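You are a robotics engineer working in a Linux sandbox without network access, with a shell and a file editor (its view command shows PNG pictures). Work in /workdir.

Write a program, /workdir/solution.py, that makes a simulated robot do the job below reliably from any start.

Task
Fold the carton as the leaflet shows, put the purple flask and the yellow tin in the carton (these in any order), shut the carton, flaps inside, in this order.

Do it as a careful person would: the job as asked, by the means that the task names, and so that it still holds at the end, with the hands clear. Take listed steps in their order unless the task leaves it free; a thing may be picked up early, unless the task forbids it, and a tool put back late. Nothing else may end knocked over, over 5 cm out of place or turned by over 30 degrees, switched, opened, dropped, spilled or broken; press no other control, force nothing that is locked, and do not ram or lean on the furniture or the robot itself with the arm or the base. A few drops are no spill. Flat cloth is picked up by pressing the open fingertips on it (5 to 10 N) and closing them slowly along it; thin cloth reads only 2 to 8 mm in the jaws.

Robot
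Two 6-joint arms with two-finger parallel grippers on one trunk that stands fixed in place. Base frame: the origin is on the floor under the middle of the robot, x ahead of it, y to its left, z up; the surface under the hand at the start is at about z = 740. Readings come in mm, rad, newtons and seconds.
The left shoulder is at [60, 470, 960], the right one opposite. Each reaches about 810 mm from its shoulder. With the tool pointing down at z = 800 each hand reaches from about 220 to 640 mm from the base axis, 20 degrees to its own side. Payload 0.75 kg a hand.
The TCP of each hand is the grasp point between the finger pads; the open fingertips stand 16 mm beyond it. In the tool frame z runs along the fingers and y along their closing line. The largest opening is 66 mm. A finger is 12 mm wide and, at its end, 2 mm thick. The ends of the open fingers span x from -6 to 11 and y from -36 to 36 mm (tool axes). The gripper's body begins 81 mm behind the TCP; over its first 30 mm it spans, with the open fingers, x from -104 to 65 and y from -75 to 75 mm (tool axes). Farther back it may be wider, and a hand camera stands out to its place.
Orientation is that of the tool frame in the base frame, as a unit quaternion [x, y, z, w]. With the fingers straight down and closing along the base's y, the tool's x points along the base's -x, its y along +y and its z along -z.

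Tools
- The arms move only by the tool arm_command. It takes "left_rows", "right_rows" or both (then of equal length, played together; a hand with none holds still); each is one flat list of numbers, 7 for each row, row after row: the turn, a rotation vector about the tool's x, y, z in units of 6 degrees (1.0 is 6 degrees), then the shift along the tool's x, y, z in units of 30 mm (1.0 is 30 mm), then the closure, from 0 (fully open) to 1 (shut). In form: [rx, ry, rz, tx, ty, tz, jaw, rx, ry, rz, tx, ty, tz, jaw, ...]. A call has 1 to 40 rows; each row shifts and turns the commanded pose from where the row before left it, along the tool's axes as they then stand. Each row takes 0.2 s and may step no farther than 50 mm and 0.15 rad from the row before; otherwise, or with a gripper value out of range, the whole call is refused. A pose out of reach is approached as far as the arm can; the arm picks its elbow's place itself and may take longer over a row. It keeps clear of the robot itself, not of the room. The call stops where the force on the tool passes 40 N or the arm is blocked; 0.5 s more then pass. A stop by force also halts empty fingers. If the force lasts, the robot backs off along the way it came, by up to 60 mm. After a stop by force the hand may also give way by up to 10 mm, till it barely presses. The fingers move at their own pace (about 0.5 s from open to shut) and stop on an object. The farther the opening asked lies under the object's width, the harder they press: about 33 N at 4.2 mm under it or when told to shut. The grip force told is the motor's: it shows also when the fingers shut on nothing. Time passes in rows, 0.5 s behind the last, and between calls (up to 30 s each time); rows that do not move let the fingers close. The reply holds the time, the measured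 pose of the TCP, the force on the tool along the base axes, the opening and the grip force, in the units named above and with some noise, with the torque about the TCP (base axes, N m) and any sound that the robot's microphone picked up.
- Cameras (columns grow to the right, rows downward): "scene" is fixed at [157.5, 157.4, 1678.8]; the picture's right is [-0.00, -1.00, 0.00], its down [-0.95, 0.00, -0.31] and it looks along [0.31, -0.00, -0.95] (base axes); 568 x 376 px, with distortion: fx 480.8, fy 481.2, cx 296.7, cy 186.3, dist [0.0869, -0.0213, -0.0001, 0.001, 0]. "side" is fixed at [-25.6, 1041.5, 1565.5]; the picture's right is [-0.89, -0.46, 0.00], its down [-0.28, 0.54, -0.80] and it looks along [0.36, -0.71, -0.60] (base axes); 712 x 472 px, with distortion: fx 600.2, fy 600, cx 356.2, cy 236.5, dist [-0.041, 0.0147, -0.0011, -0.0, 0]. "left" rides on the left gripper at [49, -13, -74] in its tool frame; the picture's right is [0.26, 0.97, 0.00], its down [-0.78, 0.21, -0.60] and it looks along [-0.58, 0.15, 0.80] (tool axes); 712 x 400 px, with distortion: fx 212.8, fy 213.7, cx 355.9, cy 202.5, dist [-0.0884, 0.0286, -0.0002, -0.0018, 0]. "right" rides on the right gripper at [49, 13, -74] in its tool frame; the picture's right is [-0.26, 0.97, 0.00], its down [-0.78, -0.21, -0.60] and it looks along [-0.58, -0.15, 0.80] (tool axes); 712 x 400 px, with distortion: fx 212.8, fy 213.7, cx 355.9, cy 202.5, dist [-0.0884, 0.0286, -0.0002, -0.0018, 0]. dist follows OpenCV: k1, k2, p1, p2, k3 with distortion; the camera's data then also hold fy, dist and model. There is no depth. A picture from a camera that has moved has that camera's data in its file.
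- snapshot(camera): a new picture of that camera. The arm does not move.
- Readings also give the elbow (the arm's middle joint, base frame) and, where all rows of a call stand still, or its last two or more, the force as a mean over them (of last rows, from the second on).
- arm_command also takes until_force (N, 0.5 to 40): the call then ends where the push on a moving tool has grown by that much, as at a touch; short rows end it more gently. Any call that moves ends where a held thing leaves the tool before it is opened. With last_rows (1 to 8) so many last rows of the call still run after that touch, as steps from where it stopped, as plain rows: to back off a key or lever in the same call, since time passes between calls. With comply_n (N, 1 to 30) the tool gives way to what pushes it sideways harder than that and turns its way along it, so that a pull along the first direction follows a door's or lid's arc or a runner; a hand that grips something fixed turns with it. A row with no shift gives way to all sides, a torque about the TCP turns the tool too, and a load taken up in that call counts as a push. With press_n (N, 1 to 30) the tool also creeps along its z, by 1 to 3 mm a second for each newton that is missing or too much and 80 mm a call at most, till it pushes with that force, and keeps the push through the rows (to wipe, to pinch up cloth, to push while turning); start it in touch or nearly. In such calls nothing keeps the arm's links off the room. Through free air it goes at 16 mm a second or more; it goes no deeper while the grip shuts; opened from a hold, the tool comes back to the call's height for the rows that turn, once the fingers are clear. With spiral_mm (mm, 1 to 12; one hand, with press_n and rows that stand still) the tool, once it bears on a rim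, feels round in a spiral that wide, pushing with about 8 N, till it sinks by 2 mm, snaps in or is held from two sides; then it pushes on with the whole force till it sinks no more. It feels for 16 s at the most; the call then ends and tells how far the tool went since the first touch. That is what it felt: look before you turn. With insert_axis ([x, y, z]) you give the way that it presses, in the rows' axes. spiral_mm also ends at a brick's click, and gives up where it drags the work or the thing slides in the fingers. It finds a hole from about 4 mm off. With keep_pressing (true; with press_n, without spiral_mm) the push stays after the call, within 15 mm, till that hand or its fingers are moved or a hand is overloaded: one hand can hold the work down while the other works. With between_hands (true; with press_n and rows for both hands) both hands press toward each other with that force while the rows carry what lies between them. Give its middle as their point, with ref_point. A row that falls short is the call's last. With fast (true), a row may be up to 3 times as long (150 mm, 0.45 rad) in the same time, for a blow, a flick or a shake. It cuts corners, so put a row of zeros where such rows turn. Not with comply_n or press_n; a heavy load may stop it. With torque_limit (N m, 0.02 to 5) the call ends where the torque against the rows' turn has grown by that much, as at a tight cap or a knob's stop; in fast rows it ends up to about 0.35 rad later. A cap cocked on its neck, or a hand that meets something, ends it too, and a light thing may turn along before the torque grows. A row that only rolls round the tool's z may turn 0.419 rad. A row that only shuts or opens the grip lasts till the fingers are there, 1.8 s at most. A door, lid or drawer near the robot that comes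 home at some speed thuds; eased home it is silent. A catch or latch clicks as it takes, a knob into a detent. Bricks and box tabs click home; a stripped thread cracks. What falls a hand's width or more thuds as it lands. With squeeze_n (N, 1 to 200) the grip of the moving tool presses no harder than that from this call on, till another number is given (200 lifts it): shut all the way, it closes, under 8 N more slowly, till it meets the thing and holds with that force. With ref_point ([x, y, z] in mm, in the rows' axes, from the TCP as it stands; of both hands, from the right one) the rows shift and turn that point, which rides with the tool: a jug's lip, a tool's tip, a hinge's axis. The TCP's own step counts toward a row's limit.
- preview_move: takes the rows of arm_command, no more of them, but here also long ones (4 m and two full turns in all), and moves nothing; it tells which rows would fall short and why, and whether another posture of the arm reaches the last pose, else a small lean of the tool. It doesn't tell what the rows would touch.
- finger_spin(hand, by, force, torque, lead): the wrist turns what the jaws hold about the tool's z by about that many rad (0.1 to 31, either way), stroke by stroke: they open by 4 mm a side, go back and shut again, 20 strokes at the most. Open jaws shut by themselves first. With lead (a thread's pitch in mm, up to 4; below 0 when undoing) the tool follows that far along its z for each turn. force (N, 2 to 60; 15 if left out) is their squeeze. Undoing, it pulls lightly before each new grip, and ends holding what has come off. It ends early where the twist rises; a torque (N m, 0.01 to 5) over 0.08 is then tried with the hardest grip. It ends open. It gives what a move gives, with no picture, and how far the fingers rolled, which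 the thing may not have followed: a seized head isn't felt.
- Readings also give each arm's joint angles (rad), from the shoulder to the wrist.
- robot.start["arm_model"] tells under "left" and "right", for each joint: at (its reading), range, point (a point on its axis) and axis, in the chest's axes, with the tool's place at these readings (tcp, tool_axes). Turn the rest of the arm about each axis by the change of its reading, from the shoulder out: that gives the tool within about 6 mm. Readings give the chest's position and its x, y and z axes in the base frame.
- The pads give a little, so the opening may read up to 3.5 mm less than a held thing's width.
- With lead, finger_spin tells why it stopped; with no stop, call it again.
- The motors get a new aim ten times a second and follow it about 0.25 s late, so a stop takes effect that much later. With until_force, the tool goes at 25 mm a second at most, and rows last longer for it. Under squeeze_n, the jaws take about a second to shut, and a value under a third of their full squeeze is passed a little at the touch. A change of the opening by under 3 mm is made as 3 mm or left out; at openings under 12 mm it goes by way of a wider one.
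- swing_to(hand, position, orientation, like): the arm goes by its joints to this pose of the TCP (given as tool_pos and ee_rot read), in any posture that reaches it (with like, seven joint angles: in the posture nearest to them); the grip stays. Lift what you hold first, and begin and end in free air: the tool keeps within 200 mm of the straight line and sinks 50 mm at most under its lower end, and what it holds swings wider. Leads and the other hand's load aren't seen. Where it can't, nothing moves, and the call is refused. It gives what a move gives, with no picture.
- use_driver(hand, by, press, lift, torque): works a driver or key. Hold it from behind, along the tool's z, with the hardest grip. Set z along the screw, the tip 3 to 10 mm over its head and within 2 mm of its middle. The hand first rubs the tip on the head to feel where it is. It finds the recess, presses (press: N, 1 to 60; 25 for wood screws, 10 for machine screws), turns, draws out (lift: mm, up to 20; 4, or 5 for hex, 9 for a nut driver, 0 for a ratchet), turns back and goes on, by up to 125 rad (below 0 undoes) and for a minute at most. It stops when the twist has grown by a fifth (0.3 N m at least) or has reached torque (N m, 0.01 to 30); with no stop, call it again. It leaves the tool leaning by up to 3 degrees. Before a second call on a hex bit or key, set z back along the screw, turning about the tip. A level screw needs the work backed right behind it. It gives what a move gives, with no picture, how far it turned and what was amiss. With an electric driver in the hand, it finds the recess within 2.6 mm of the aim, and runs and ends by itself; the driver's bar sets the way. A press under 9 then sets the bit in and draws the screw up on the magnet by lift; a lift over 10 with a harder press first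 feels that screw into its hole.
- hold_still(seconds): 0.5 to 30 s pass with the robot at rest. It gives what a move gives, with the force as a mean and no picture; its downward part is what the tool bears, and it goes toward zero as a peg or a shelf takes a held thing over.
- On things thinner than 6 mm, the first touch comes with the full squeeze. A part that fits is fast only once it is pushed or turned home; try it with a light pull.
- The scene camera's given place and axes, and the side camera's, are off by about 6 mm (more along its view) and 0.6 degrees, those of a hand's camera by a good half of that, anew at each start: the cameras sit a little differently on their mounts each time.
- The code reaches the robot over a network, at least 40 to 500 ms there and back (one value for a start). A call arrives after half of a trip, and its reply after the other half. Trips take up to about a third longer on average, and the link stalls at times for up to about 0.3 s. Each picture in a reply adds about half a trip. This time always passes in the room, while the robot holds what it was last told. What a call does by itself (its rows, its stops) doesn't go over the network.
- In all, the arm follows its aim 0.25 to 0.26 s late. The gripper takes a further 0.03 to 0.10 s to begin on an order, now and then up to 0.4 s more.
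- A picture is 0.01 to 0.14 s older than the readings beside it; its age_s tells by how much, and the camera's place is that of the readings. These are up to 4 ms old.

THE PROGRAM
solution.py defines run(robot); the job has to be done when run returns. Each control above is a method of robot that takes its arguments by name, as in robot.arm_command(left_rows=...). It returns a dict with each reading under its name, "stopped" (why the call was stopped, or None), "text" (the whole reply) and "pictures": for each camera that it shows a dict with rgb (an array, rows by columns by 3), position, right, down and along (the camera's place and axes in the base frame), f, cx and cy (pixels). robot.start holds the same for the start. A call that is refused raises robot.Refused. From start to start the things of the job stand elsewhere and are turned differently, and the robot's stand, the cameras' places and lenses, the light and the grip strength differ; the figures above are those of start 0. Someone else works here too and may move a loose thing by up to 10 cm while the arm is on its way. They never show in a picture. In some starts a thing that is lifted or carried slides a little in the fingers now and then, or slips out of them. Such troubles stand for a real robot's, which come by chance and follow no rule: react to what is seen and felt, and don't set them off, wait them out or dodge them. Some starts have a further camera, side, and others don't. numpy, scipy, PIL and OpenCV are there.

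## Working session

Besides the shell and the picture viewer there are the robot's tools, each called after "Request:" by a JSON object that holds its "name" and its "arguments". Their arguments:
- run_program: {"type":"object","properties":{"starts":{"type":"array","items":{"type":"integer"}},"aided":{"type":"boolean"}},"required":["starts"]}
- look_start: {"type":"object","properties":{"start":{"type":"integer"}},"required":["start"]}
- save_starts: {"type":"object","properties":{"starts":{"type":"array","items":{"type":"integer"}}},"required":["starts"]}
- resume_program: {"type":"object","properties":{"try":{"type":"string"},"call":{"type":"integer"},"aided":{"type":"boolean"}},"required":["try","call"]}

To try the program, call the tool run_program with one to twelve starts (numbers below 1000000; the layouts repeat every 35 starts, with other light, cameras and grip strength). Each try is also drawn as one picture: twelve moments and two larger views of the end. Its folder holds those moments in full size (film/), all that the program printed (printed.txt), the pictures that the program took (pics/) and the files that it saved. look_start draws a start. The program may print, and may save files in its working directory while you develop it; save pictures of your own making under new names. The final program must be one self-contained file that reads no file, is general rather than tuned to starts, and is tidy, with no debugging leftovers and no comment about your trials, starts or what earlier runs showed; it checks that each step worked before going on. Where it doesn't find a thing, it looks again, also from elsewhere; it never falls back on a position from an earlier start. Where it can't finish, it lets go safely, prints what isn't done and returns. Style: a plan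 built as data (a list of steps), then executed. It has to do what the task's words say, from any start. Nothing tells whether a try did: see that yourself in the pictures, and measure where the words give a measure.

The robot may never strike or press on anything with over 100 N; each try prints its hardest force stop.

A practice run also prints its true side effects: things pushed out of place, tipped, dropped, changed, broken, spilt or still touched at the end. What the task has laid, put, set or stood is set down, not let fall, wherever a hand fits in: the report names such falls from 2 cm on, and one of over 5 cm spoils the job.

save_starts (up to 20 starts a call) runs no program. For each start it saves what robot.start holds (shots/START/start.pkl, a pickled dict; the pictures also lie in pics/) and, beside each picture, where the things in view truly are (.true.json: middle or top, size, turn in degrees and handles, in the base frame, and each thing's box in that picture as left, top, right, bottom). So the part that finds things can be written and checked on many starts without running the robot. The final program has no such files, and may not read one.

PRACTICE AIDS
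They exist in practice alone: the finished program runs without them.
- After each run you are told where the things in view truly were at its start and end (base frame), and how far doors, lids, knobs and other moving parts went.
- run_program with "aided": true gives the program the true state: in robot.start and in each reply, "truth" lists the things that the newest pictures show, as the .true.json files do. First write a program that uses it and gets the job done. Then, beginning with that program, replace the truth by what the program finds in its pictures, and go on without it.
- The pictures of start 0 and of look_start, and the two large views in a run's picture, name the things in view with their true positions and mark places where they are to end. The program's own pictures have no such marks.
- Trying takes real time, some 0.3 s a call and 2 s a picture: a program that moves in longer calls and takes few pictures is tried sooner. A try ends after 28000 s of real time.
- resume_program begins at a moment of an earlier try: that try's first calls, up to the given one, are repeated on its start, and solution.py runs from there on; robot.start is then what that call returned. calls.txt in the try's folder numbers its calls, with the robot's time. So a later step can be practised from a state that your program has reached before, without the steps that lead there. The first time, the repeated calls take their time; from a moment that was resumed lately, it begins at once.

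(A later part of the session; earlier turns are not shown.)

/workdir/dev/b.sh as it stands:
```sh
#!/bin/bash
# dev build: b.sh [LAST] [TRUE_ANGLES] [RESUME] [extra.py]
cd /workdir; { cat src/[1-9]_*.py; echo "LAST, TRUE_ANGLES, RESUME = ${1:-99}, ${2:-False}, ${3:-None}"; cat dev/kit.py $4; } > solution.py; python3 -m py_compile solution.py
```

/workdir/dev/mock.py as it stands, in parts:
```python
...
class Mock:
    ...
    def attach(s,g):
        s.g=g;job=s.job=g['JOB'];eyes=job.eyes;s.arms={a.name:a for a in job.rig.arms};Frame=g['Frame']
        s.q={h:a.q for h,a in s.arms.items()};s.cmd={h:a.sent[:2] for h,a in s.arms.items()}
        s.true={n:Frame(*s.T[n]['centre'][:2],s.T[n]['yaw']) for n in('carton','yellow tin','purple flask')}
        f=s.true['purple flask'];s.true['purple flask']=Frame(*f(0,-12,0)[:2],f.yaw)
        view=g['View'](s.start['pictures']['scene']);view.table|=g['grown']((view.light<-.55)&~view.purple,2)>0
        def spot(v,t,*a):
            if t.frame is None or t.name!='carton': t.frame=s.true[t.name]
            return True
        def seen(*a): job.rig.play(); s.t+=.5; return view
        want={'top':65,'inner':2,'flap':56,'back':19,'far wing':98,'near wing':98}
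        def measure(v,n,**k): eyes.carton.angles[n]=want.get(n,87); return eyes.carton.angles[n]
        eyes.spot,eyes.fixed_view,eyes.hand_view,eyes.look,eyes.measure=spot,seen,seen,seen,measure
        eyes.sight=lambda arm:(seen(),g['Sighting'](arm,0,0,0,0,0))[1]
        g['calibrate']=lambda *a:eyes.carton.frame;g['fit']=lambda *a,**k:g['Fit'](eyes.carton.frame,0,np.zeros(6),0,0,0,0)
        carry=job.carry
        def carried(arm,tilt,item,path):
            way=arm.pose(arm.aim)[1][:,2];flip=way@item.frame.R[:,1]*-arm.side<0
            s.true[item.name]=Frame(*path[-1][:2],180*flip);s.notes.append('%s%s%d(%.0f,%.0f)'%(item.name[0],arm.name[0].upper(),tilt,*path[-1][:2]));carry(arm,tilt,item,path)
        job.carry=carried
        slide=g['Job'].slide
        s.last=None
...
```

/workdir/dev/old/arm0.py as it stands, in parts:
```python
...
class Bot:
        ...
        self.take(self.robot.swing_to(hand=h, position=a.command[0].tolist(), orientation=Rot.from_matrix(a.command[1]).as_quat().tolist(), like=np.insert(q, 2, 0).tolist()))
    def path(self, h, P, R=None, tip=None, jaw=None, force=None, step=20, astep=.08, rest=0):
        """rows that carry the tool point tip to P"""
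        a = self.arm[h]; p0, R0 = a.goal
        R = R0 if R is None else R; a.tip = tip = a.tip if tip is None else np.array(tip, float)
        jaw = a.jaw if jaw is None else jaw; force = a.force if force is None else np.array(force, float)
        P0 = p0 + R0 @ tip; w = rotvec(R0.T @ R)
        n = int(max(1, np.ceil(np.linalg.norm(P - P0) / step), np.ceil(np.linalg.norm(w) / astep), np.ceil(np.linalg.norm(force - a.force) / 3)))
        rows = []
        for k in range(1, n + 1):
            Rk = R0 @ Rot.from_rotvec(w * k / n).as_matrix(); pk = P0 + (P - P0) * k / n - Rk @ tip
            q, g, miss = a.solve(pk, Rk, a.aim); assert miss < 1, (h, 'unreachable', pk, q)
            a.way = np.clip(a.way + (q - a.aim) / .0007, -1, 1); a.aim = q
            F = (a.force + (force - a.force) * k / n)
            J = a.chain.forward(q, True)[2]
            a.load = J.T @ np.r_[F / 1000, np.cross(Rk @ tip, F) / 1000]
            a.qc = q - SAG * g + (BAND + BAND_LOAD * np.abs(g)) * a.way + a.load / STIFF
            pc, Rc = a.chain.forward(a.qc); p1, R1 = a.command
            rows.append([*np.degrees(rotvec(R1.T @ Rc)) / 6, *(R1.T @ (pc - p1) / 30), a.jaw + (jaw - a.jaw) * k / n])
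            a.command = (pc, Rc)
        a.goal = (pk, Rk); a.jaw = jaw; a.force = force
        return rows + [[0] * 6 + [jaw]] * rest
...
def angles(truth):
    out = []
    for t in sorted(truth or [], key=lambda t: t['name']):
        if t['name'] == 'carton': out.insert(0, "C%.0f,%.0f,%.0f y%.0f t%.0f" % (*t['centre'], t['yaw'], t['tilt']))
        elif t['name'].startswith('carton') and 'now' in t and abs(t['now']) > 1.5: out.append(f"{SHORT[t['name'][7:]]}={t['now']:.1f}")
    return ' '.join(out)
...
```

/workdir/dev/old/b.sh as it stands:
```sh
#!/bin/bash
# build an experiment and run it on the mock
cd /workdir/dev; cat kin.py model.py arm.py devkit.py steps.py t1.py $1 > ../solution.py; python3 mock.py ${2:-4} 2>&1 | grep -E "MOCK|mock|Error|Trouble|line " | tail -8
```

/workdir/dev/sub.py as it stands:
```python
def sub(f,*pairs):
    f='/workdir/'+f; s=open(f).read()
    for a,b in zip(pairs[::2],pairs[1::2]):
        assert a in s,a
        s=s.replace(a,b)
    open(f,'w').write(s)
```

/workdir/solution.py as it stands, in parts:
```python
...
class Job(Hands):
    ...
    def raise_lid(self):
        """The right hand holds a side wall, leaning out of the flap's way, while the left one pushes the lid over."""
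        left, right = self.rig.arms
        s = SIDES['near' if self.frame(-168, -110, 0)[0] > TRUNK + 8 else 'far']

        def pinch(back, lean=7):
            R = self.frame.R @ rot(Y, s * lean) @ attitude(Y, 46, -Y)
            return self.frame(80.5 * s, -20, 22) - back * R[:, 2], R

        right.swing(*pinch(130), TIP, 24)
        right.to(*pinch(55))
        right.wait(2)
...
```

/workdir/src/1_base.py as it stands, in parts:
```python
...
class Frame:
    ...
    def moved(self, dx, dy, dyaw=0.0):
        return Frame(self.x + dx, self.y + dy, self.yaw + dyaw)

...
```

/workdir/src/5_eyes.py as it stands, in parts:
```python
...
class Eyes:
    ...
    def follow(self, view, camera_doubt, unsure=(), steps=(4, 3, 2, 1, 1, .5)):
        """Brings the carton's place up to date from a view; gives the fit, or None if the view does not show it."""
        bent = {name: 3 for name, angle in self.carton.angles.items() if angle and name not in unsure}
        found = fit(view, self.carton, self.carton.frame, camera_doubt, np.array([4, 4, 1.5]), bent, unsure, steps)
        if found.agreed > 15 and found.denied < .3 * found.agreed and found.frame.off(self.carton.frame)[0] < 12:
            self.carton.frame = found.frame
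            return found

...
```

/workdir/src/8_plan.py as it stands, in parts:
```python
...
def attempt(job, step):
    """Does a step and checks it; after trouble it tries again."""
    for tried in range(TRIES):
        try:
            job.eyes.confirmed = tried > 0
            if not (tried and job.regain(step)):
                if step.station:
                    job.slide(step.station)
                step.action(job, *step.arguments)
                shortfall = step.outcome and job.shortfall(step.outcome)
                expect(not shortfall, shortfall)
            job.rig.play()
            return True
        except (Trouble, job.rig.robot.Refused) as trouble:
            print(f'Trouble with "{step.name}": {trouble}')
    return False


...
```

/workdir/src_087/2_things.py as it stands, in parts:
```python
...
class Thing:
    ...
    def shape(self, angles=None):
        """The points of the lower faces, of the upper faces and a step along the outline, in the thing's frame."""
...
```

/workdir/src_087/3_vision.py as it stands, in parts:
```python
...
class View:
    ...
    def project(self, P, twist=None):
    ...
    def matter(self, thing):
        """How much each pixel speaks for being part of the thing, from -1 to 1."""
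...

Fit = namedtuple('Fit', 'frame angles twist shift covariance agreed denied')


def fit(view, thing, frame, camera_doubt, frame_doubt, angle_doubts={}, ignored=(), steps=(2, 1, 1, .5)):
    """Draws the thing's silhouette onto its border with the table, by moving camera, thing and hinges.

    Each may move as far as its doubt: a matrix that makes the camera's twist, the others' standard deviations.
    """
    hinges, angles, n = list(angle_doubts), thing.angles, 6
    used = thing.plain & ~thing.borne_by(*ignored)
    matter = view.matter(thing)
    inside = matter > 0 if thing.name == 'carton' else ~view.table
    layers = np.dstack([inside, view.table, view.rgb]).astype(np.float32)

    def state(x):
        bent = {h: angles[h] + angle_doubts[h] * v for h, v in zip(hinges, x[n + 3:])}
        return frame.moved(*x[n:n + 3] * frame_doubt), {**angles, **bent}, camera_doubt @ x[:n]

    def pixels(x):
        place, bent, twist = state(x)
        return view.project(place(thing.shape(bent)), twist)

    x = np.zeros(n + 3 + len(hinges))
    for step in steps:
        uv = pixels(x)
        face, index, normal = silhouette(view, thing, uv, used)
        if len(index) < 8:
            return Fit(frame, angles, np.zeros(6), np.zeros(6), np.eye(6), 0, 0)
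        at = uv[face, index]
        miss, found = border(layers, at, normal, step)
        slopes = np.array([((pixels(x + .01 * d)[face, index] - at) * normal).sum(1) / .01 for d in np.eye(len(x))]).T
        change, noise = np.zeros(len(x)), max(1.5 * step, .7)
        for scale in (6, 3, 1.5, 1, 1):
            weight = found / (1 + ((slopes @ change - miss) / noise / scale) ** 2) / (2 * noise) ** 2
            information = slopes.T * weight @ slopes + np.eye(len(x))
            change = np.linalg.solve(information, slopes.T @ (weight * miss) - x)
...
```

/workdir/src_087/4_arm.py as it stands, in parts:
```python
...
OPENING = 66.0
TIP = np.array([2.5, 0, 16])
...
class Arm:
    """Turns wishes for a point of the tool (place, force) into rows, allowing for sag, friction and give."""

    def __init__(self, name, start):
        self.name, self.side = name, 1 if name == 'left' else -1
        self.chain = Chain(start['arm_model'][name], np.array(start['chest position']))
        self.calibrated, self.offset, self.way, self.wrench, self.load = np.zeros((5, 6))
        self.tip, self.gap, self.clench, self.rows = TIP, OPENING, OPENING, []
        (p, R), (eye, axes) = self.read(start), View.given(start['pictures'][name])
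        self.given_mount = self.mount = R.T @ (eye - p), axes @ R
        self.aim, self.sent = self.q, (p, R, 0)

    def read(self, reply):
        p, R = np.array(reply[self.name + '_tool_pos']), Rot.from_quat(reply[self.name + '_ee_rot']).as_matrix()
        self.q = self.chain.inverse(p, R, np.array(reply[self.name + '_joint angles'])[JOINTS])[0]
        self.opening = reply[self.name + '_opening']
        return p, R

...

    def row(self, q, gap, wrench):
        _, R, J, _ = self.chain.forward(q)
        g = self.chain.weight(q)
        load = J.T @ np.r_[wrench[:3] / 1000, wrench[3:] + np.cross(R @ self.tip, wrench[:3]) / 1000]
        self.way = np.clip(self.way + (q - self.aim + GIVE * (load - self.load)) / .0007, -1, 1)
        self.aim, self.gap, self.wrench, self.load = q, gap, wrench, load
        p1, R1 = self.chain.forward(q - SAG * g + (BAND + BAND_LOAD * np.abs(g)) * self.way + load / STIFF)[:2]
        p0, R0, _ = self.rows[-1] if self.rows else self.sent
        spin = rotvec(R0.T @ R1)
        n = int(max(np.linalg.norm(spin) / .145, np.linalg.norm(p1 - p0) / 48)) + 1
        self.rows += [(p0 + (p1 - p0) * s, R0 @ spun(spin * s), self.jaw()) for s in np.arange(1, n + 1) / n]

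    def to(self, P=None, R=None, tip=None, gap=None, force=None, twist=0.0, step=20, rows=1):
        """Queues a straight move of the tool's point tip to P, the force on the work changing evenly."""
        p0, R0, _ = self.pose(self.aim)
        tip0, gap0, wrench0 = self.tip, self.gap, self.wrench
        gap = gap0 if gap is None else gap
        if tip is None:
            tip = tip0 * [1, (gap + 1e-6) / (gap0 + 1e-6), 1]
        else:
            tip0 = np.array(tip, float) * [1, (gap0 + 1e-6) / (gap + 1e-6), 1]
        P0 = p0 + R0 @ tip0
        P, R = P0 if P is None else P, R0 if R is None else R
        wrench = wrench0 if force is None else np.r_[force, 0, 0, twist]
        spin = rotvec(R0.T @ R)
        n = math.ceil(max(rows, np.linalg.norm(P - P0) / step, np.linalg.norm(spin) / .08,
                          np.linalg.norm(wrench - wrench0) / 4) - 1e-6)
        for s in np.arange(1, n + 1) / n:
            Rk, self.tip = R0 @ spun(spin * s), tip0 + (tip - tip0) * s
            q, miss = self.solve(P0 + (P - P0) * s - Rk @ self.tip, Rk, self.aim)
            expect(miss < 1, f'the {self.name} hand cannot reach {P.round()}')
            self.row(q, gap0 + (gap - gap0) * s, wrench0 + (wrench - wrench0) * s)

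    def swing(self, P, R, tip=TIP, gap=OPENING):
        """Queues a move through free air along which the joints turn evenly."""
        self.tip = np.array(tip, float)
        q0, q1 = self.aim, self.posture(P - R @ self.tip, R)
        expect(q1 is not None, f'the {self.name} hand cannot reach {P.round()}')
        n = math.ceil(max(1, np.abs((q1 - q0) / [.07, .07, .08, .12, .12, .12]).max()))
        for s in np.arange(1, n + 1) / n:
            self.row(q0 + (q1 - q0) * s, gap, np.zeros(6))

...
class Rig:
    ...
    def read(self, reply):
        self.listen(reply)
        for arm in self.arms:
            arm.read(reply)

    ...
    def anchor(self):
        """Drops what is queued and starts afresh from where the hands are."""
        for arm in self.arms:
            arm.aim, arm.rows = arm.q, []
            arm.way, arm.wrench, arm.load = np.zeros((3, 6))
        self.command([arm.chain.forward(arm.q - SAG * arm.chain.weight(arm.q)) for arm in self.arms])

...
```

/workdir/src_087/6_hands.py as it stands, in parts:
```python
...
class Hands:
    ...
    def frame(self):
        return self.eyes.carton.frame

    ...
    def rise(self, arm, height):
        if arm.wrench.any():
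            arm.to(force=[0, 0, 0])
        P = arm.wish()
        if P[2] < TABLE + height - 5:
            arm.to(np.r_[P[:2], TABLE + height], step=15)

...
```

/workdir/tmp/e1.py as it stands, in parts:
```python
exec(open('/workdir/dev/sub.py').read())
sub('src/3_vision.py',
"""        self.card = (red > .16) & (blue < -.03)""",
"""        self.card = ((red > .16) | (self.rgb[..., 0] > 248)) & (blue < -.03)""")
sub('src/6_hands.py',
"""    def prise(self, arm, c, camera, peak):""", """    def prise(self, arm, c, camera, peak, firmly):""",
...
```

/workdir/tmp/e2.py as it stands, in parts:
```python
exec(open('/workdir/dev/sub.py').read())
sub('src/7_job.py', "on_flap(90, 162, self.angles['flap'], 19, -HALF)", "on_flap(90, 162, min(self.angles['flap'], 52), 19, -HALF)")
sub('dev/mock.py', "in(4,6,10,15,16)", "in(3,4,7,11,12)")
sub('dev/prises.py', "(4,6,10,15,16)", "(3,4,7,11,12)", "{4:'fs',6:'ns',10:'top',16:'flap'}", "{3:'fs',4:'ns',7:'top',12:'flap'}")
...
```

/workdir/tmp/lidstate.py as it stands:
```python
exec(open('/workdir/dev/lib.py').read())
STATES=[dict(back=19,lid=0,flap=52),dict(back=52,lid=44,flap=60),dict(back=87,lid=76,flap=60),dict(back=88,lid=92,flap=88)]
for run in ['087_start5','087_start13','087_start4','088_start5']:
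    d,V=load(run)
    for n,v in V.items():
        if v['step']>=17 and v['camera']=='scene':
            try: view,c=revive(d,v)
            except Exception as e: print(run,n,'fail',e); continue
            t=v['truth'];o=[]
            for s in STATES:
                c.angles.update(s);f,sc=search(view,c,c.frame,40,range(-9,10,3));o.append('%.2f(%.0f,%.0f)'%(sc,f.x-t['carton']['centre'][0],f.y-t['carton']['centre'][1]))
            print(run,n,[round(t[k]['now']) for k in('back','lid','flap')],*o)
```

```bash
cd /workdir; python3 - <<'E'
exec(open('/workdir/dev/sub.py').read())
sub('src/4_arm.py',
"        self.calibrated, self.offset, self.way, self.wrench, self.load = np.zeros((5, 6))\n        self.tip, self.gap, self.clench, self.rows = TIP, OPENING, OPENING, []\n",
"        self.calibrated, self.offset, self.way, self.load = np.zeros((4, 6))\n        self.tip, self.gap, self.clench, self.force, self.rows = TIP, OPENING, OPENING, np.zeros(3), []\n",
"    def row(self, q, gap, wrench):\n",'''    def row(self, q, gap, force):
        """Queues the command that brings the joints to q against the arm's weight, their friction and this force."""
''',
"np.r_[wrench[:3] / 1000, wrench[3:] + np.cross(R @ self.tip, wrench[:3]) / 1000]","np.r_[force, np.cross(R @ self.tip, force)] / 1000",
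"self.aim, self.gap, self.wrench, self.load = q, gap, wrench, load","self.aim, self.gap, self.force, self.load = q, gap, force, load",
"force=None, twist=0.0, step=20","force=None, step=20",
"tip0, gap0, wrench0 = self.tip, self.gap, self.wrench","tip0, gap0, force0 = self.tip, self.gap, self.force",
"wrench = wrench0 if force is None else np.r_[force, 0, 0, twist]","force = force0 if force is None else np.array(force, float)",
"np.linalg.norm(wrench - wrench0) / 4","np.linalg.norm(force - force0) / 4",
"wrench0 + (wrench - wrench0) * s","force0 + (force - force0) * s",
"self.row(q0 + (q1 - q0) * s, gap, np.zeros(6))","self.row(q0 + (q1 - q0) * s, gap, np.zeros(3))",
"            arm.aim, arm.rows = arm.q, []\n            arm.way, arm.wrench, arm.load = np.zeros((3, 6))\n",
"            arm.aim, arm.force, arm.rows = arm.q, np.zeros(3), []\n            arm.way, arm.load = np.zeros((2, 6))\n",
'''    """Turns wishes for a point of the tool (place, force) into rows, allowing for sag, friction and give."""
''','''    """Turns wishes for a point of the tool (place, force) into rows, allowing for sag, friction and give.

    q holds the joints as read and aim as wished, way how far each one's friction has turned round, and offset their
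    error as last seen. The fingers are told the lesser of gap, which the moves reckon with, and clench.
    """
''')
sub('src/6_hands.py',"arm.wrench.any()","arm.force.any()")
sub('src/3_vision.py',
"Fit = namedtuple('Fit', 'frame angles twist shift covariance agreed denied')","Fit = namedtuple('Fit', 'frame twist shift covariance agreed denied')",
"frame_doubt, angle_doubts={}, ignored=()","frame_doubt, hinges=(), ignored=()",
"Each may move as far as its doubt: a matrix that makes the camera's twist, the others' standard deviations.","Each may move by about its doubt: a matrix that makes the camera's twist, the frame's spread, and 3 degrees.",
"    hinges, angles, n = list(angle_doubts), thing.angles, 6\n","",
'''    matter = view.matter(thing)
    inside = matter > 0 if thing.name == 'carton' else ~view.table
    layers = np.dstack([inside, view.table, view.rgb]).astype(np.float32)
''','''    matter = view.matter(thing)
    layers = np.dstack([matter > 0, view.table, view.rgb]).astype(np.float32)
''',
'''    def state(x):
        bent = {h: angles[h] + angle_doubts[h] * v for h, v in zip(hinges, x[n + 3:])}
        return frame.moved(*x[n:n + 3] * frame_doubt), {**angles, **bent}, camera_doubt @ x[:n]

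    def pixels(x):
        place, bent, twist = state(x)
        return view.project(place(thing.shape(bent)), twist)

    x = np.zeros(n + 3 + len(hinges))
''','''    def state(x):
        return frame.moved(*x[6:9] * frame_doubt), camera_doubt @ x[:6]

    def pixels(x):
        place, twist = state(x)
        return view.project(place(thing.shape({h: thing.angles[h] + 3 * v for h, v in zip(hinges, x[9:])})), twist)

    x = np.zeros(9 + len(hinges))
''',
"return Fit(frame, angles, np.zeros(6)","return Fit(frame, np.zeros(6)")
sub('src/5_eyes.py',"bent = {name: 3 for name, angle in self.carton.angles.items() if angle and name not in unsure}","bent = [name for name, angle in self.carton.angles.items() if angle and name not in unsure]")
sub('src/8_plan.py',"except (Trouble, job.rig.robot.Refused) as trouble:","except (Trouble, job.rig.robot.Refused, ValueError, cv2.error) as trouble:")
sub('dev/mock.py',"g['Fit'](eyes.carton.frame,0,np.zeros(6),0,0,0,0)","g['Fit'](eyes.carton.frame,np.zeros(6),0,0,0,0)")
E
grep -n "wrench\|[^_]fit(" src/*.py dev/kit.py | cut -c1-170; cat src/[1-9]_*.py > tmp/final.py; python3 -m pyflakes tmp/final.py 2>&1 | head; awk 'length>125{print FILENAME": "FNR": "length}' src/*.py; dev/b.sh; python3 dev/mock.py 5 1 13; python3 tmp/lidstate.py | head -3
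```

```text
src/3_vision.py:135:def fit(view, thing, frame, camera_doubt, frame_doubt, hinges=(), ignored=(), steps=(2, 1, 1, .5)):
src/5_eyes.py:116:        found = fit(view, self.carton, frame, doubt, np.zeros(3), steps=(6, 6, 4, 3, 2, 1, 1, .5, .5))
src/5_eyes.py:124:        found = fit(view, self.carton, self.carton.frame, camera_doubt, np.array([4, 4, 1.5]), bent, unsure, steps)
src/7_job.py:52:            return fit(view, eyes.carton, self.frame, np.zeros((6, 6)), np.array([20, 20, 3]), steps=(1, 1, .5, .5)).frame
src/7_job.py:71:            twist += fit(eyes.fixed_view(camera), eyes.carton, self.frame, np.diag([8] * 3 + [.012] * 3), np.zeros(3),
python3.13: No module named pyflakes
src/3_vision.py: 217: 126
src/5_eyes.py: 25: 127
src/7_job.py: 67: 126
src/7_job.py: 110: 127
src/7_job.py: 127: 128
src/7_job.py: 287: 132
src/7_job.py: 378: 131
src/7_job.py: 402: 130
5 1103s C1(318,-2) yR12(538,-172) C3(310,-44) C4(370,-44) C7(290,-16) C11(362,-20) yR12(335,7) pR48(486,-20) pR24(392,-30) | 4:platform r=11 8:jump r=-31 11:hands=15 12:hands=9 17:hands=14
1 1094s C1(316,5) pL24(522,300) C3(310,44) C4(370,48) C7(286,40) C11(362,-20) yR12(335,7) pL18(392,-14) | 4:platform l=11 8:jump r=-32 11:hands=15 12:hands=9 17:hands=14
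13 1102s C1(298,-48) pL12(530,164) yR12(538,-220) C3(306,-48) C4(370,-68) C7(290,-64) C11(358,-32) yR12(331,-5) pL18(388,-26) | 4:hands=17 4:platform r=11 11:hands=16 12:hands=10 17:platform r=8 17:hands=15
087_start5 379 [18, -1, 52] 0.94(3,-8) 0.72(3,-8) 0.72(4,-5) 0.72(4,-8)
087_start5 390 [18, -1, 52] 0.94(3,-8) 0.72(4,-8) 0.72(5,-5) 0.72(5,-8)
087_start5 401 [18, -1, 52] 0.94(4,-8) 0.72(2,-8) 0.72(4,-6) 0.72(4,-8)
```

```bash
cd /workdir; dev/b.sh; sed -i 's/> TRUNK + 8 else/> TRUNK + 888 else/' solution.py; cp -r src src_090
```

```text
(no output)
```

Request:
{"name": "run_program", "arguments": {"starts": [35,38,42,47,50,51,52,53,40,48,49,54], "aided": true}}

```text
start 35: the program ran to its end; ended at 1131 s after 369 calls; force stops 0; side effects: none; picture: runs/090_start35/film.png
truly, at the start (base frame, mm): carton middle [420.0, 178.0, 741.0], turned -11.0 degrees; purple flask middle [596.0, 128.0, 753.0], turned 160.0 degrees; carton inside top [420.0, 179.0, 743.0], turned -11.0 degrees; yellow tin middle [474.0, -46.0, 753.0], turned 18.0 degrees; carton lid middle [455.0, 356.0, 741.0], turned to 0.0 degrees (shut 90.0, open 0.0); carton left lid wing middle [366.0, 376.0, 741.0], turned to 0.0 degrees (shut 90.0, open 0.0); carton lid flap middle [471.0, 438.0, 741.0], turned to 0.0 degrees (shut 90.0, open 0.0); carton back wall middle [438.0, 269.0, 741.0], turned to -0.0 degrees (shut 90.0, open 0.0); carton right lid wing middle [545.0, 341.0, 741.0], turned to 0.0 degrees (shut 90.0, open 0.0); carton left back ear middle [339.0, 288.0, 741.0], turned to 0.0 degrees (shut 90.0, open 0.0); carton inner wall middle [394.0, 43.0, 741.0], turned to 0.0 degrees (shut 90.0, open 0.0); carton wall top middle [398.0, 64.0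, 741.0], turned to 0.0 degrees (shut 90.0, open 0.0); carton right back ear middle [536.0, 249.0, 741.0], turned to 0.0 degrees (shut 90.0, open 0.0); carton front wall middle [402.0, 86.0, 741.0], turned to -0.0 degrees (shut 90.0, open 0.0); carton left front ear middle [303.0, 105.0, 741.0], turned to 0.0 degrees (shut 90.0, open 0.0); battery cell middle [400.0, -222.0, 752.0], turned -90.0 degrees
truly, at the end (base frame, mm): carton middle [360.0, -23.0, 741.0], turned 2.0 degrees; purple flask middle [596.0, 128.0, 753.0], turned 160.0 degrees; carton inside top [360.0, -22.0, 743.0], turned 2.0 degrees; yellow tin middle [333.0, 0.0, 756.0], turned 48.0 degrees; speed knob middle [275.0, -525.0, 750.0], turned 90.0 degrees; turntable base middle [439.0, -445.0, 764.0], turned -90.0 degrees; brass pinion middle [275.0, -360.0, 750.0], turned 90.0 degrees; orange roller middle [372.0, -290.0, 755.0], turned 180.0 degrees; blue gear middle [275.0, -295.0, 750.0], turned 90.0 degrees; orange roller middle [426.0, -290.0, 755.0], turned 0.0 degrees; carton lid flap middle [353.0, 221.0, 818.0], turned to 46.8 degrees (shut 90.0, open 0.0); orange roller middle [484.0, -290.0, 755.0], turned 180.0 degrees; turntable platter middle [440.0, -680.0, 756.0], turned 90.0 degrees; battery cell middle [400.0, -222.0, 752.0], turned -90.0 degrees; parts board middle [455.0, -250.0, 743.0], turned -90.0 degrees; large gear middle [275.0, -215.0, 752.0], turned 90.0 degrees
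truly, parts that move: carton lid turns from 90 (shut) to 0 (open) degrees: 0 at the start, -0.2 to 11.1 on the way, 0 at the end; carton left lid wing turns from 90 (shut) to 0 (open) degrees: 0 at the start, 0 to 166.8 on the way, 97.6 at the end; carton lid flap turns from 90 (shut) to 0 (open) degrees: 0 at the start, 0 to 90.9 on the way, 46.8 at the end; carton back wall turns from 90 (shut) to 0 (open) degrees: -0 at the start, -0.5 to 49 on the way, 20.9 at the end; carton right lid wing turns from 90 (shut) to 0 (open) degrees: 0 at the start, 0 to 172 on the way, 101.1 at the end; carton left back ear turns from 90 (shut) to 0 (open) degrees: 0 at the start, -16 to 153.9 on the way, 90.4 at the end; carton inner wall turns from 90 (shut) to 0 (open) degrees: 0 at the start, -1.1 to 97.2 on the way, 92.3 at the end; carton wall top turns from 90 (shut) to 0 (open) degrees: 0 at the start, -0.1 to 113.8 on the way, 86.7 at the end
Trouble with "put the purple flask in the carton": the purple flask is out of reach
Trouble with "put the purple flask in the carton": the purple flask is out of reach
Trouble with "put the purple flask in the carton": the purple flask is out of reach
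Trouble with "put the purple flask in the carton": the purple flask is out of reach
Trouble with "put the purple flask in the carton": the purple flask is out of reach
FAILED 16 put the purple flask in the carton
END carton=360,-23,741,2,0 pflask=596,128,753,160,0 ytin=333,0,756,48,0 nwing=98 flap=47 back=21 fwing=101 nbear=90 inner=92 top=87 fbear=92 front=89 nfear=90 nside=89 fside=89 ffear=89

start 38: the program ran to its end; ended at 1456 s after 438 calls; force stops 3, the hardest at 49 N; side effects: none; picture: runs/090_start38/film.png
truly, at the start (base frame, mm): carton middle [315.0, -132.0, 741.0], turned 5.0 degrees; purple flask middle [508.0, 47.0, 753.0], turned -54.0 degrees; carton inside top [315.0, -130.0, 743.0], turned 5.0 degrees; yellow tin middle [510.0, -106.0, 753.0], turned 103.0 degrees; battery cell middle [460.0, -372.0, 752.0], turned -90.0 degrees; orange roller middle [434.0, -440.0, 755.0], turned 180.0 degrees; orange roller middle [490.0, -440.0, 755.0], turned 180.0 degrees; carton right lid wing middle [391.0, 59.0, 741.0], turned to 0.0 degrees (shut 90.0, open 0.0); parts board middle [405.0, -400.0, 743.0], turned -90.0 degrees; carton lid middle [300.0, 48.0, 741.0], turned to 0.0 degrees (shut 90.0, open 0.0); battery cell middle [350.0, -372.0, 752.0], turned -90.0 degrees; orange roller middle [376.0, -440.0, 755.0], turned 0.0 degrees; carton lid flap middle [293.0, 132.0, 741.0], turned to 0.0 degrees (shut 90.0, open 0.0); carton back wall middle [307.0, -39.0, 741.0], turned to -0.0 degrees (shut 90.0, open 0.0); carton right back ear middle [408.0, -32.0, 741.0], turned to 0.0 degrees (shut 90.0, open 0.0); orange roller middle [322.0, -440.0, 755.0], turned 180.0 degrees
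truly, at the end (base frame, mm): carton middle [352.0, -33.0, 741.0], turned -5.0 degrees; carton inside top [352.0, -32.0, 743.0], turned -5.0 degrees; orange roller middle [322.0, -440.0, 755.0], turned 180.0 degrees; orange roller middle [376.0, -440.0, 755.0], turned 0.0 degrees; orange roller middle [434.0, -440.0, 755.0], turned 180.0 degrees; battery cell middle [350.0, -372.0, 752.0], turned -90.0 degrees; parts board middle [405.0, -400.0, 743.0], turned -90.0 degrees; blue gear middle [225.0, -445.0, 750.0], turned 90.0 degrees; brass pinion middle [225.0, -510.0, 750.0], turned 90.0 degrees; purple t-shirt middle [384.0, 609.0, 758.0], its own corners (two of the hem, then the upper outer ends) [[167.0, 723.0, 742.0], [217.0, 427.0, 742.0], [482.0, 364.0, 743.0], [499.0, 753.0, 748.0]], the middle of its top edge [551.0, 617.0, 747.0], 34% lying open; turntable base middle [389.0, -595.0, 764.0], turned -90.0 degrees; orange roller middle [490.0, -440.0, 755.0], turned 180.0 degrees; large gear middle [225.0, -365.0, 752.0], turned 90.0 degrees; battery cell middle [460.0, -372.0, 752.0], turned -90.0 degrees; speed knob middle [225.0, -675.0, 750.0], turned 90.0 degrees; leaflet middle [669.0, -625.0, 873.0], turned -90.0 degrees
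truly, parts that move: carton right lid wing turns from 90 (shut) to 0 (open) degrees: 0 at the start, 0 to 172 on the way, 100.9 at the end; carton lid turns from 90 (shut) to 0 (open) degrees: 0 at the start, -0.7 to 93.1 on the way, 93.1 at the end; carton lid flap turns from 90 (shut) to 0 (open) degrees: 0 at the start, 0 to 93.6 on the way, 84.2 at the end; carton back wall turns from 90 (shut) to 0 (open) degrees: -0 at the start, -0.4 to 90.7 on the way, 86.7 at the end; carton right back ear turns from 90 (shut) to 0 (open) degrees: 0 at the start, -19.3 to 155.2 on the way, 89.2 at the end; carton left back ear turns from 90 (shut) to 0 (open) degrees: 0 at the start, -18.2 to 156.1 on the way, 89.3 at the end; carton left lid wing turns from 90 (shut) to 0 (open) degrees: 0 at the start, 0 to 163.9 on the way, 95.8 at the end; carton left side turns from 90 (shut) to 0 (open) degrees: 0 at the start, 0 to 142.5 on the way, 88.9 at the end
Trouble with "raise the front wall and roll it over the ears": a move was cut short: stopped in row 9 (right hand): the force on the tool passed its limit at 49 N (the readings are from after the stop); the commanded pose is now the measured one
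Trouble with "raise the front wall and roll it over the ears": a move was cut short: stopped in row 10 (right hand): the force on the tool passed its limit at 47 N (the readings are from after the stop); the commanded pose is now the measured one
Trouble with "raise the front wall and roll it over the ears": a move was cut short: stopped in row 12 (right hand): the force on the tool passed its limit at 40 N (the readings are from after the stop); the commanded pose is now the measured one
Trouble with "fold the lid's near wing": a move went out of reach
Trouble with "fold the lid's near wing": a move went out of reach
ok to 18
END carton=352,-33,741,-5,0 pflask=388,-39,756,-3,0 ytin=325,-6,756,108,0 fwing=101 lid=93 flap=84 back=87 fbear=89 nbear=89 nwing=96 nside=89 fside=89 ffear=90 front=89 top=84 inner=97 nfear=90

start 42: the program ran to its end; ended at 1088 s after 347 calls; force stops 0; side effects: none; picture: runs/090_start42/film.png
truly, at the start (base frame, mm): carton middle [346.0, 3.0, 741.0], turned 18.0 degrees; purple flask middle [525.0, -210.0, 753.0], turned 163.0 degrees; carton inside top [346.0, 5.0, 743.0], turned 18.0 degrees; yellow tin middle [518.0, -86.0, 753.0], turned 51.0 degrees; carton back wall middle [318.0, 92.0, 741.0], turned to -0.0 degrees (shut 90.0, open 0.0); carton right back ear middle [413.0, 122.0, 741.0], turned to 0.0 degrees (shut 90.0, open 0.0); carton right side middle [442.0, 34.0, 741.0], turned to 0.0 degrees (shut 90.0, open 0.0); carton lid middle [291.0, 176.0, 741.0], turned to 0.0 degrees (shut 90.0, open 0.0); carton left back ear middle [223.0, 61.0, 741.0], turned to 0.0 degrees (shut 90.0, open 0.0); carton left side middle [250.0, -28.0, 741.0], turned to 0.0 degrees (shut 90.0, open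 0.0); carton right lid wing middle [377.0, 206.0, 741.0], turned to 0.0 degrees (shut 90.0, open 0.0); carton front wall middle [375.0, -86.0, 741.0], turned to -0.0 degrees (shut 90.0, open 0.0); carton left lid wing middle [203.0, 150.0, 741.0], turned to 0.0 degrees (shut 90.0, open 0.0); carton right front ear middle [471.0, -56.0, 741.0], turned to 0.0 degrees (shut 90.0, open 0.0); carton wall top middle [382.0, -107.0, 741.0], turned to 0.0 degrees (shut 90.0, open 0.0); carton left front ear middle [280.0, -117.0, 741.0], turned to 0.0 degrees (shut 90.0, open 0.0)
truly, at the end (base frame, mm): carton middle [352.0, -27.0, 741.0], turned 1.0 degrees; purple flask middle [384.0, -35.0, 756.0], turned -180.0 degrees; carton inside top [352.0, -25.0, 743.0], turned 1.0 degrees; yellow tin middle [320.0, -1.0, 756.0], turned 109.0 degrees; orange roller middle [322.0, -440.0, 755.0], turned -180.0 degrees; orange roller middle [376.0, -440.0, 755.0], turned 0.0 degrees; orange roller middle [434.0, -440.0, 755.0], turned -180.0 degrees; battery cell middle [351.0, -372.0, 752.0], turned -90.0 degrees; parts board middle [405.0, -400.0, 743.0], turned -90.0 degrees; blue gear middle [225.0, -445.0, 750.0], turned 90.0 degrees; brass pinion middle [225.0, -510.0, 750.0], turned 90.0 degrees; turntable base middle [389.0, -595.0, 764.0], turned -90.0 degrees; purple t-shirt middle [384.0, 609.0, 758.0], its own corners (two of the hem, then the upper outer ends) [[167.0, 724.0, 742.0], [217.0, 427.0, 742.0], [482.0, 364.0, 743.0], [499.0, 753.0, 748.0]], the middle of its top edge [551.0, 617.0, 747.0], 34% lying open; orange roller middle [490.0, -440.0, 755.0], turned -180.0 degrees; battery cell middle [461.0, -372.0, 752.0], turned -90.0 degrees; large gear middle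 [225.0, -365.0, 752.0], turned 90.0 degrees
truly, parts that move: carton back wall turns from 90 (shut) to 0 (open) degrees: -0 at the start, -0.5 to 90.7 on the way, 86.7 at the end; carton right back ear turns from 90 (shut) to 0 (open) degrees: 0 at the start, -17.7 to 155.9 on the way, 89.2 at the end; carton right side turns from 90 (shut) to 0 (open) degrees: 0 at the start, 0 to 142.4 on the way, 89.6 at the end; carton lid turns from 90 (shut) to 0 (open) degrees: 0 at the start, -0.4 to 93.2 on the way, 93.2 at the end; carton left back ear turns from 90 (shut) to 0 (open) degrees: 0 at the start, -13.5 to 157.1 on the way, 89.2 at the end; carton left side turns from 90 (shut) to 0 (open) degrees: 0 at the start, 0 to 140.7 on the way, 89.6 at the end; carton right lid wing turns from 90 (shut) to 0 (open) degrees: 0 at the start, 0 to 172 on the way, 100.3 at the end; carton front wall turns from 90 (shut) to 0 (open) degrees: -0 at the start, -0.1 to 90.7 on the way, 89.2 at the end
ok to 18
END carton=352,-27,741,1,0 pflask=384,-35,756,-180,0 ytin=320,-1,756,109,0 back=87 fbear=89 fside=90 lid=93 nbear=89 nside=90 fwing=100 front=89 nwing=97 ffear=90 top=85 nfear=90 flap=86 inner=94

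start 47: the program ran to its end; ended at 1072 s after 330 calls; force stops 0; side effects: none; picture: runs/090_start47/film.png
truly, at the start (base frame, mm): carton middle [345.0, -22.0, 741.0], turned 12.0 degrees; purple flask middle [536.0, 109.0, 753.0], turned -16.0 degrees; carton inside top [344.0, -20.0, 743.0], turned 12.0 degrees; yellow tin middle [540.0, -113.0, 753.0], turned 116.0 degrees; carton lid middle [306.0, 155.0, 741.0], turned to 0.0 degrees (shut 90.0, open 0.0); carton back wall middle [325.0, 70.0, 741.0], turned to -0.0 degrees (shut 90.0, open 0.0); carton right lid wing middle [394.0, 177.0, 741.0], turned to 0.0 degrees (shut 90.0, open 0.0); carton right back ear middle [423.0, 90.0, 741.0], turned to 0.0 degrees (shut 90.0, open 0.0); carton left lid wing middle [216.0, 139.0, 741.0], turned to 0.0 degrees (shut 90.0, open 0.0); carton lid flap middle [288.0, 237.0, 741.0], turned to 0.0 degrees (shut 90.0, open 0.0); carton left back ear middle [227.0, 47.0, 741.0], turned to 0.0 degrees (shut 90.0, open 0.0); carton left front ear middle [267.0, -135.0, 741.0], turned to 0.0 degrees (shut 90.0, open 0.0); carton inner wall middle [374.0, -156.0, 741.0], turned to 0.0 degrees (shut 90.0, open 0.0); carton wall top middle [369.0, -135.0, 741.0], turned to 0.0 degrees (shut 90.0, open 0.0); carton front wall middle [364.0, -113.0, 741.0], turned to -0.0 degrees (shut 90.0, open 0.0); large gear middle [275.0, -265.0, 752.0], turned 90.0 degrees
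truly, at the end (base frame, mm): carton middle [357.0, -41.0, 741.0], turned 2.0 degrees; purple flask middle [389.0, -32.0, 756.0], turned -10.0 degrees; carton inside top [357.0, -39.0, 743.0], turned 2.0 degrees; yellow tin middle [324.0, -12.0, 756.0], turned 127.0 degrees; brass pinion middle [275.0, -410.0, 750.0], turned 90.0 degrees; speed knob middle [275.0, -575.0, 750.0], turned 90.0 degrees; turntable base middle [439.0, -495.0, 764.0], turned -90.0 degrees; orange roller middle [372.0, -340.0, 755.0], turned -180.0 degrees; blue gear middle [275.0, -345.0, 750.0], turned 90.0 degrees; orange roller middle [426.0, -340.0, 755.0], turned 0.0 degrees; orange roller middle [484.0, -340.0, 755.0], turned -180.0 degrees; battery cell middle [401.0, -272.0, 752.0], turned -90.0 degrees; large gear middle [275.0, -265.0, 752.0], turned 90.0 degrees; parts board middle [455.0, -300.0, 743.0], turned -90.0 degrees; orange roller middle [540.0, -340.0, 755.0], turned -180.0 degrees; purple t-shirt middle [434.0, 709.0, 758.0], its own corners (two of the hem, then the upper outer ends) [[217.0, 824.0, 742.0], [267.0, 527.0, 742.0], [532.0, 464.0, 743.0], [549.0, 853.0, 748.0]], the middle of its top edge [601.0, 717.0, 747.0], 34% lying open
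truly, parts that move: carton lid turns from 90 (shut) to 0 (open) degrees: 0 at the start, -0.2 to 91 on the way, 91 at the end; carton back wall turns from 90 (shut) to 0 (open) degrees: -0 at the start, -0.5 to 90.7 on the way, 89.6 at the end; carton right lid wing turns from 90 (shut) to 0 (open) degrees: 0 at the start, 0 to 172 on the way, 100.6 at the end; carton right back ear turns from 90 (shut) to 0 (open) degrees: 0 at the start, -17.9 to 153.6 on the way, 89.5 at the end; carton left lid wing turns from 90 (shut) to 0 (open) degrees: 0 at the start, 0 to 162.3 on the way, 94.9 at the end; carton lid flap turns from 90 (shut) to 0 (open) degrees: 0 at the start, 0 to 132.3 on the way, 89 at the end; carton left back ear turns from 90 (shut) to 0 (open) degrees: 0 at the start, -14.7 to 153.2 on the way, 89.5 at the end; carton left front ear turns from 90 (shut) to 0 (open) degrees: 0 at the start, -14.7 to 152.1 on the way, 89.5 at the end
ok to 18
END carton=357,-41,741,2,0 pflask=389,-32,756,-10,0 ytin=324,-12,756,127,0 lid=91 back=90 fwing=101 fbear=90 nwing=95 flap=89 nbear=90 nfear=90 inner=96 top=83 front=89 fside=89 nside=89 ffear=90

start 50: the program ran to its end; ended at 1116 s after 355 calls; force stops 0; side effects: none; picture: runs/090_start50/film.png
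truly, at the start (base frame, mm): carton middle [319.0, 6.0, 741.0], turned -24.0 degrees; purple flask middle [514.0, -29.0, 753.0], turned -177.0 degrees; carton inside top [319.0, 8.0, 743.0], turned -24.0 degrees; yellow tin middle [479.0, -175.0, 753.0], turned 75.0 degrees; carton back wall middle [357.0, 91.0, 741.0], turned to -0.0 degrees (shut 90.0, open 0.0); carton right front ear middle [371.0, -121.0, 741.0], turned to 0.0 degrees (shut 90.0, open 0.0); carton left back ear middle [266.0, 132.0, 741.0], turned to 0.0 degrees (shut 90.0, open 0.0); carton lid middle [394.0, 171.0, 741.0], turned to 0.0 degrees (shut 90.0, open 0.0); carton inner wall middle [262.0, -119.0, 741.0], turned to 0.0 degrees (shut 90.0, open 0.0); carton left lid wing middle [312.0, 211.0, 741.0], turned to 0.0 degrees (shut 90.0, open 0.0); carton wall top middle [271.0, -99.0, 741.0], turned to 0.0 degrees (shut 90.0, open 0.0); carton front wall middle [280.0, -79.0, 741.0], turned to -0.0 degrees (shut 90.0, open 0.0); carton left side middle [227.0, 48.0, 741.0], turned to 0.0 degrees (shut 90.0, open 0.0); carton lid flap middle [428.0, 247.0, 741.0], turned to 0.0 degrees (shut 90.0, open 0.0); carton right lid wing middle [478.0, 136.0, 741.0], turned to 0.0 degrees (shut 90.0, open 0.0); carton right back ear middle [448.0, 49.0, 741.0], turned to 0.0 degrees (shut 90.0, open 0.0)
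truly, at the end (base frame, mm): carton middle [365.0, -32.0, 741.0], turned 2.0 degrees; purple flask middle [395.0, -36.0, 756.0], turned -179.0 degrees; carton inside top [364.0, -31.0, 743.0], turned 2.0 degrees; yellow tin middle [334.0, -5.0, 756.0], turned 75.0 degrees; orange roller middle [322.0, -440.0, 755.0], turned 180.0 degrees; orange roller middle [376.0, -440.0, 755.0], turned 0.0 degrees; battery cell middle [350.0, -372.0, 752.0], turned -90.0 degrees; orange roller middle [434.0, -440.0, 755.0], turned 180.0 degrees; blue gear middle [225.0, -445.0, 750.0], turned 90.0 degrees; parts board middle [405.0, -400.0, 743.0], turned -90.0 degrees; brass pinion middle [225.0, -510.0, 750.0], turned 90.0 degrees; turntable base middle [389.0, -595.0, 764.0], turned -90.0 degrees; purple t-shirt middle [384.0, 609.0, 758.0], its own corners (two of the hem, then the upper outer ends) [[167.0, 723.0, 742.0], [217.0, 427.0, 742.0], [482.0, 364.0, 743.0], [499.0, 753.0, 748.0]], the middle of its top edge [551.0, 617.0, 747.0], 34% lying open; large gear middle [225.0, -365.0, 752.0], turned 90.0 degrees; orange roller middle [490.0, -440.0, 755.0], turned 180.0 degrees; battery cell middle [460.0, -372.0, 752.0], turned -90.0 degrees
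truly, parts that move: carton back wall turns from 90 (shut) to 0 (open) degrees: -0 at the start, -0.5 to 90.7 on the way, 86.7 at the end; carton right front ear turns from 90 (shut) to 0 (open) degrees: 0 at the start, -22 to 149.1 on the way, 89.5 at the end; carton left back ear turns from 90 (shut) to 0 (open) degrees: 0 at the start, -16.5 to 157.2 on the way, 89.2 at the end; carton lid turns from 90 (shut) to 0 (open) degrees: 0 at the start, -0.4 to 93.3 on the way, 93.3 at the end; carton inner wall turns from 90 (shut) to 0 (open) degrees: 0 at the start, -1 to 96.7 on the way, 92.5 at the end; carton left lid wing turns from 90 (shut) to 0 (open) degrees: 0 at the start, 0 to 164.5 on the way, 96.1 at the end; carton wall top turns from 90 (shut) to 0 (open) degrees: 0 at the start, -0.3 to 109.2 on the way, 86.5 at the end; carton front wall turns from 90 (shut) to 0 (open) degrees: -0 at the start, -0.1 to 90.8 on the way, 89.2 at the end
ok to 18
END carton=365,-32,741,2,0 pflask=395,-36,756,-179,0 ytin=334,-5,756,75,0 back=87 ffear=90 nbear=89 lid=93 inner=92 nwing=96 top=86 front=89 nside=89 flap=86 fwing=99 fbear=90 fside=90 nfear=90

start 51: the program ran to its end; ended at 1188 s after 385 calls; force stops 0; side effects: none; picture: runs/090_start51/film.png
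truly, at the start (base frame, mm): carton middle [286.0, -37.0, 741.0], turned -2.0 degrees; purple flask middle [527.0, 8.0, 753.0], turned -11.0 degrees; carton inside top [286.0, -35.0, 743.0], turned -2.0 degrees; yellow tin middle [499.0, -205.0, 753.0], turned 42.0 degrees; carton right back ear middle [390.0, 52.0, 741.0], turned to 0.0 degrees (shut 90.0, open 0.0); carton back wall middle [290.0, 57.0, 741.0], turned to -0.0 degrees (shut 90.0, open 0.0); carton right lid wing middle [384.0, 144.0, 741.0], turned to 0.0 degrees (shut 90.0, open 0.0); carton lid middle [293.0, 145.0, 741.0], turned to 0.0 degrees (shut 90.0, open 0.0); carton right side middle [387.0, -40.0, 741.0], turned to 0.0 degrees (shut 90.0, open 0.0); carton lid flap middle [296.0, 228.0, 741.0], turned to 0.0 degrees (shut 90.0, open 0.0); battery cell middle [460.0, -372.0, 752.0], turned -90.0 degrees; battery cell middle [350.0, -372.0, 752.0], turned -90.0 degrees; carton left back ear middle [189.0, 59.0, 741.0], turned to 0.0 degrees (shut 90.0, open 0.0); carton left lid wing middle [202.0, 150.0, 741.0], turned to 0.0 degrees (shut 90.0, open 0.0); carton right front ear middle [383.0, -134.0, 741.0], turned to 0.0 degrees (shut 90.0, open 0.0); parts board middle [405.0, -400.0, 743.0], turned -90.0 degrees
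truly, at the end (base frame, mm): carton middle [375.0, -47.0, 741.0], turned 2.0 degrees; purple flask middle [406.0, -45.0, 756.0], turned 5.0 degrees; carton inside top [375.0, -45.0, 743.0], turned 2.0 degrees; yellow tin middle [348.0, -14.0, 756.0], turned 39.0 degrees; orange roller middle [322.0, -440.0, 755.0], turned 180.0 degrees; orange roller middle [376.0, -440.0, 755.0], turned 0.0 degrees; orange roller middle [434.0, -440.0, 755.0], turned 180.0 degrees; battery cell middle [350.0, -372.0, 752.0], turned -90.0 degrees; parts board middle [405.0, -400.0, 743.0], turned -90.0 degrees; blue gear middle [225.0, -445.0, 750.0], turned 90.0 degrees; brass pinion middle [225.0, -510.0, 750.0], turned 90.0 degrees; purple t-shirt middle [384.0, 609.0, 758.0], its own corners (two of the hem, then the upper outer ends) [[167.0, 723.0, 742.0], [217.0, 427.0, 742.0], [482.0, 364.0, 743.0], [499.0, 753.0, 748.0]], the middle of its top edge [551.0, 617.0, 747.0], 34% lying open; turntable base middle [389.0, -595.0, 764.0], turned -90.0 degrees; orange roller middle [490.0, -440.0, 755.0], turned 180.0 degrees; battery cell middle [460.0, -372.0, 752.0], turned -90.0 degrees; large gear middle [225.0, -365.0, 752.0], turned 90.0 degrees
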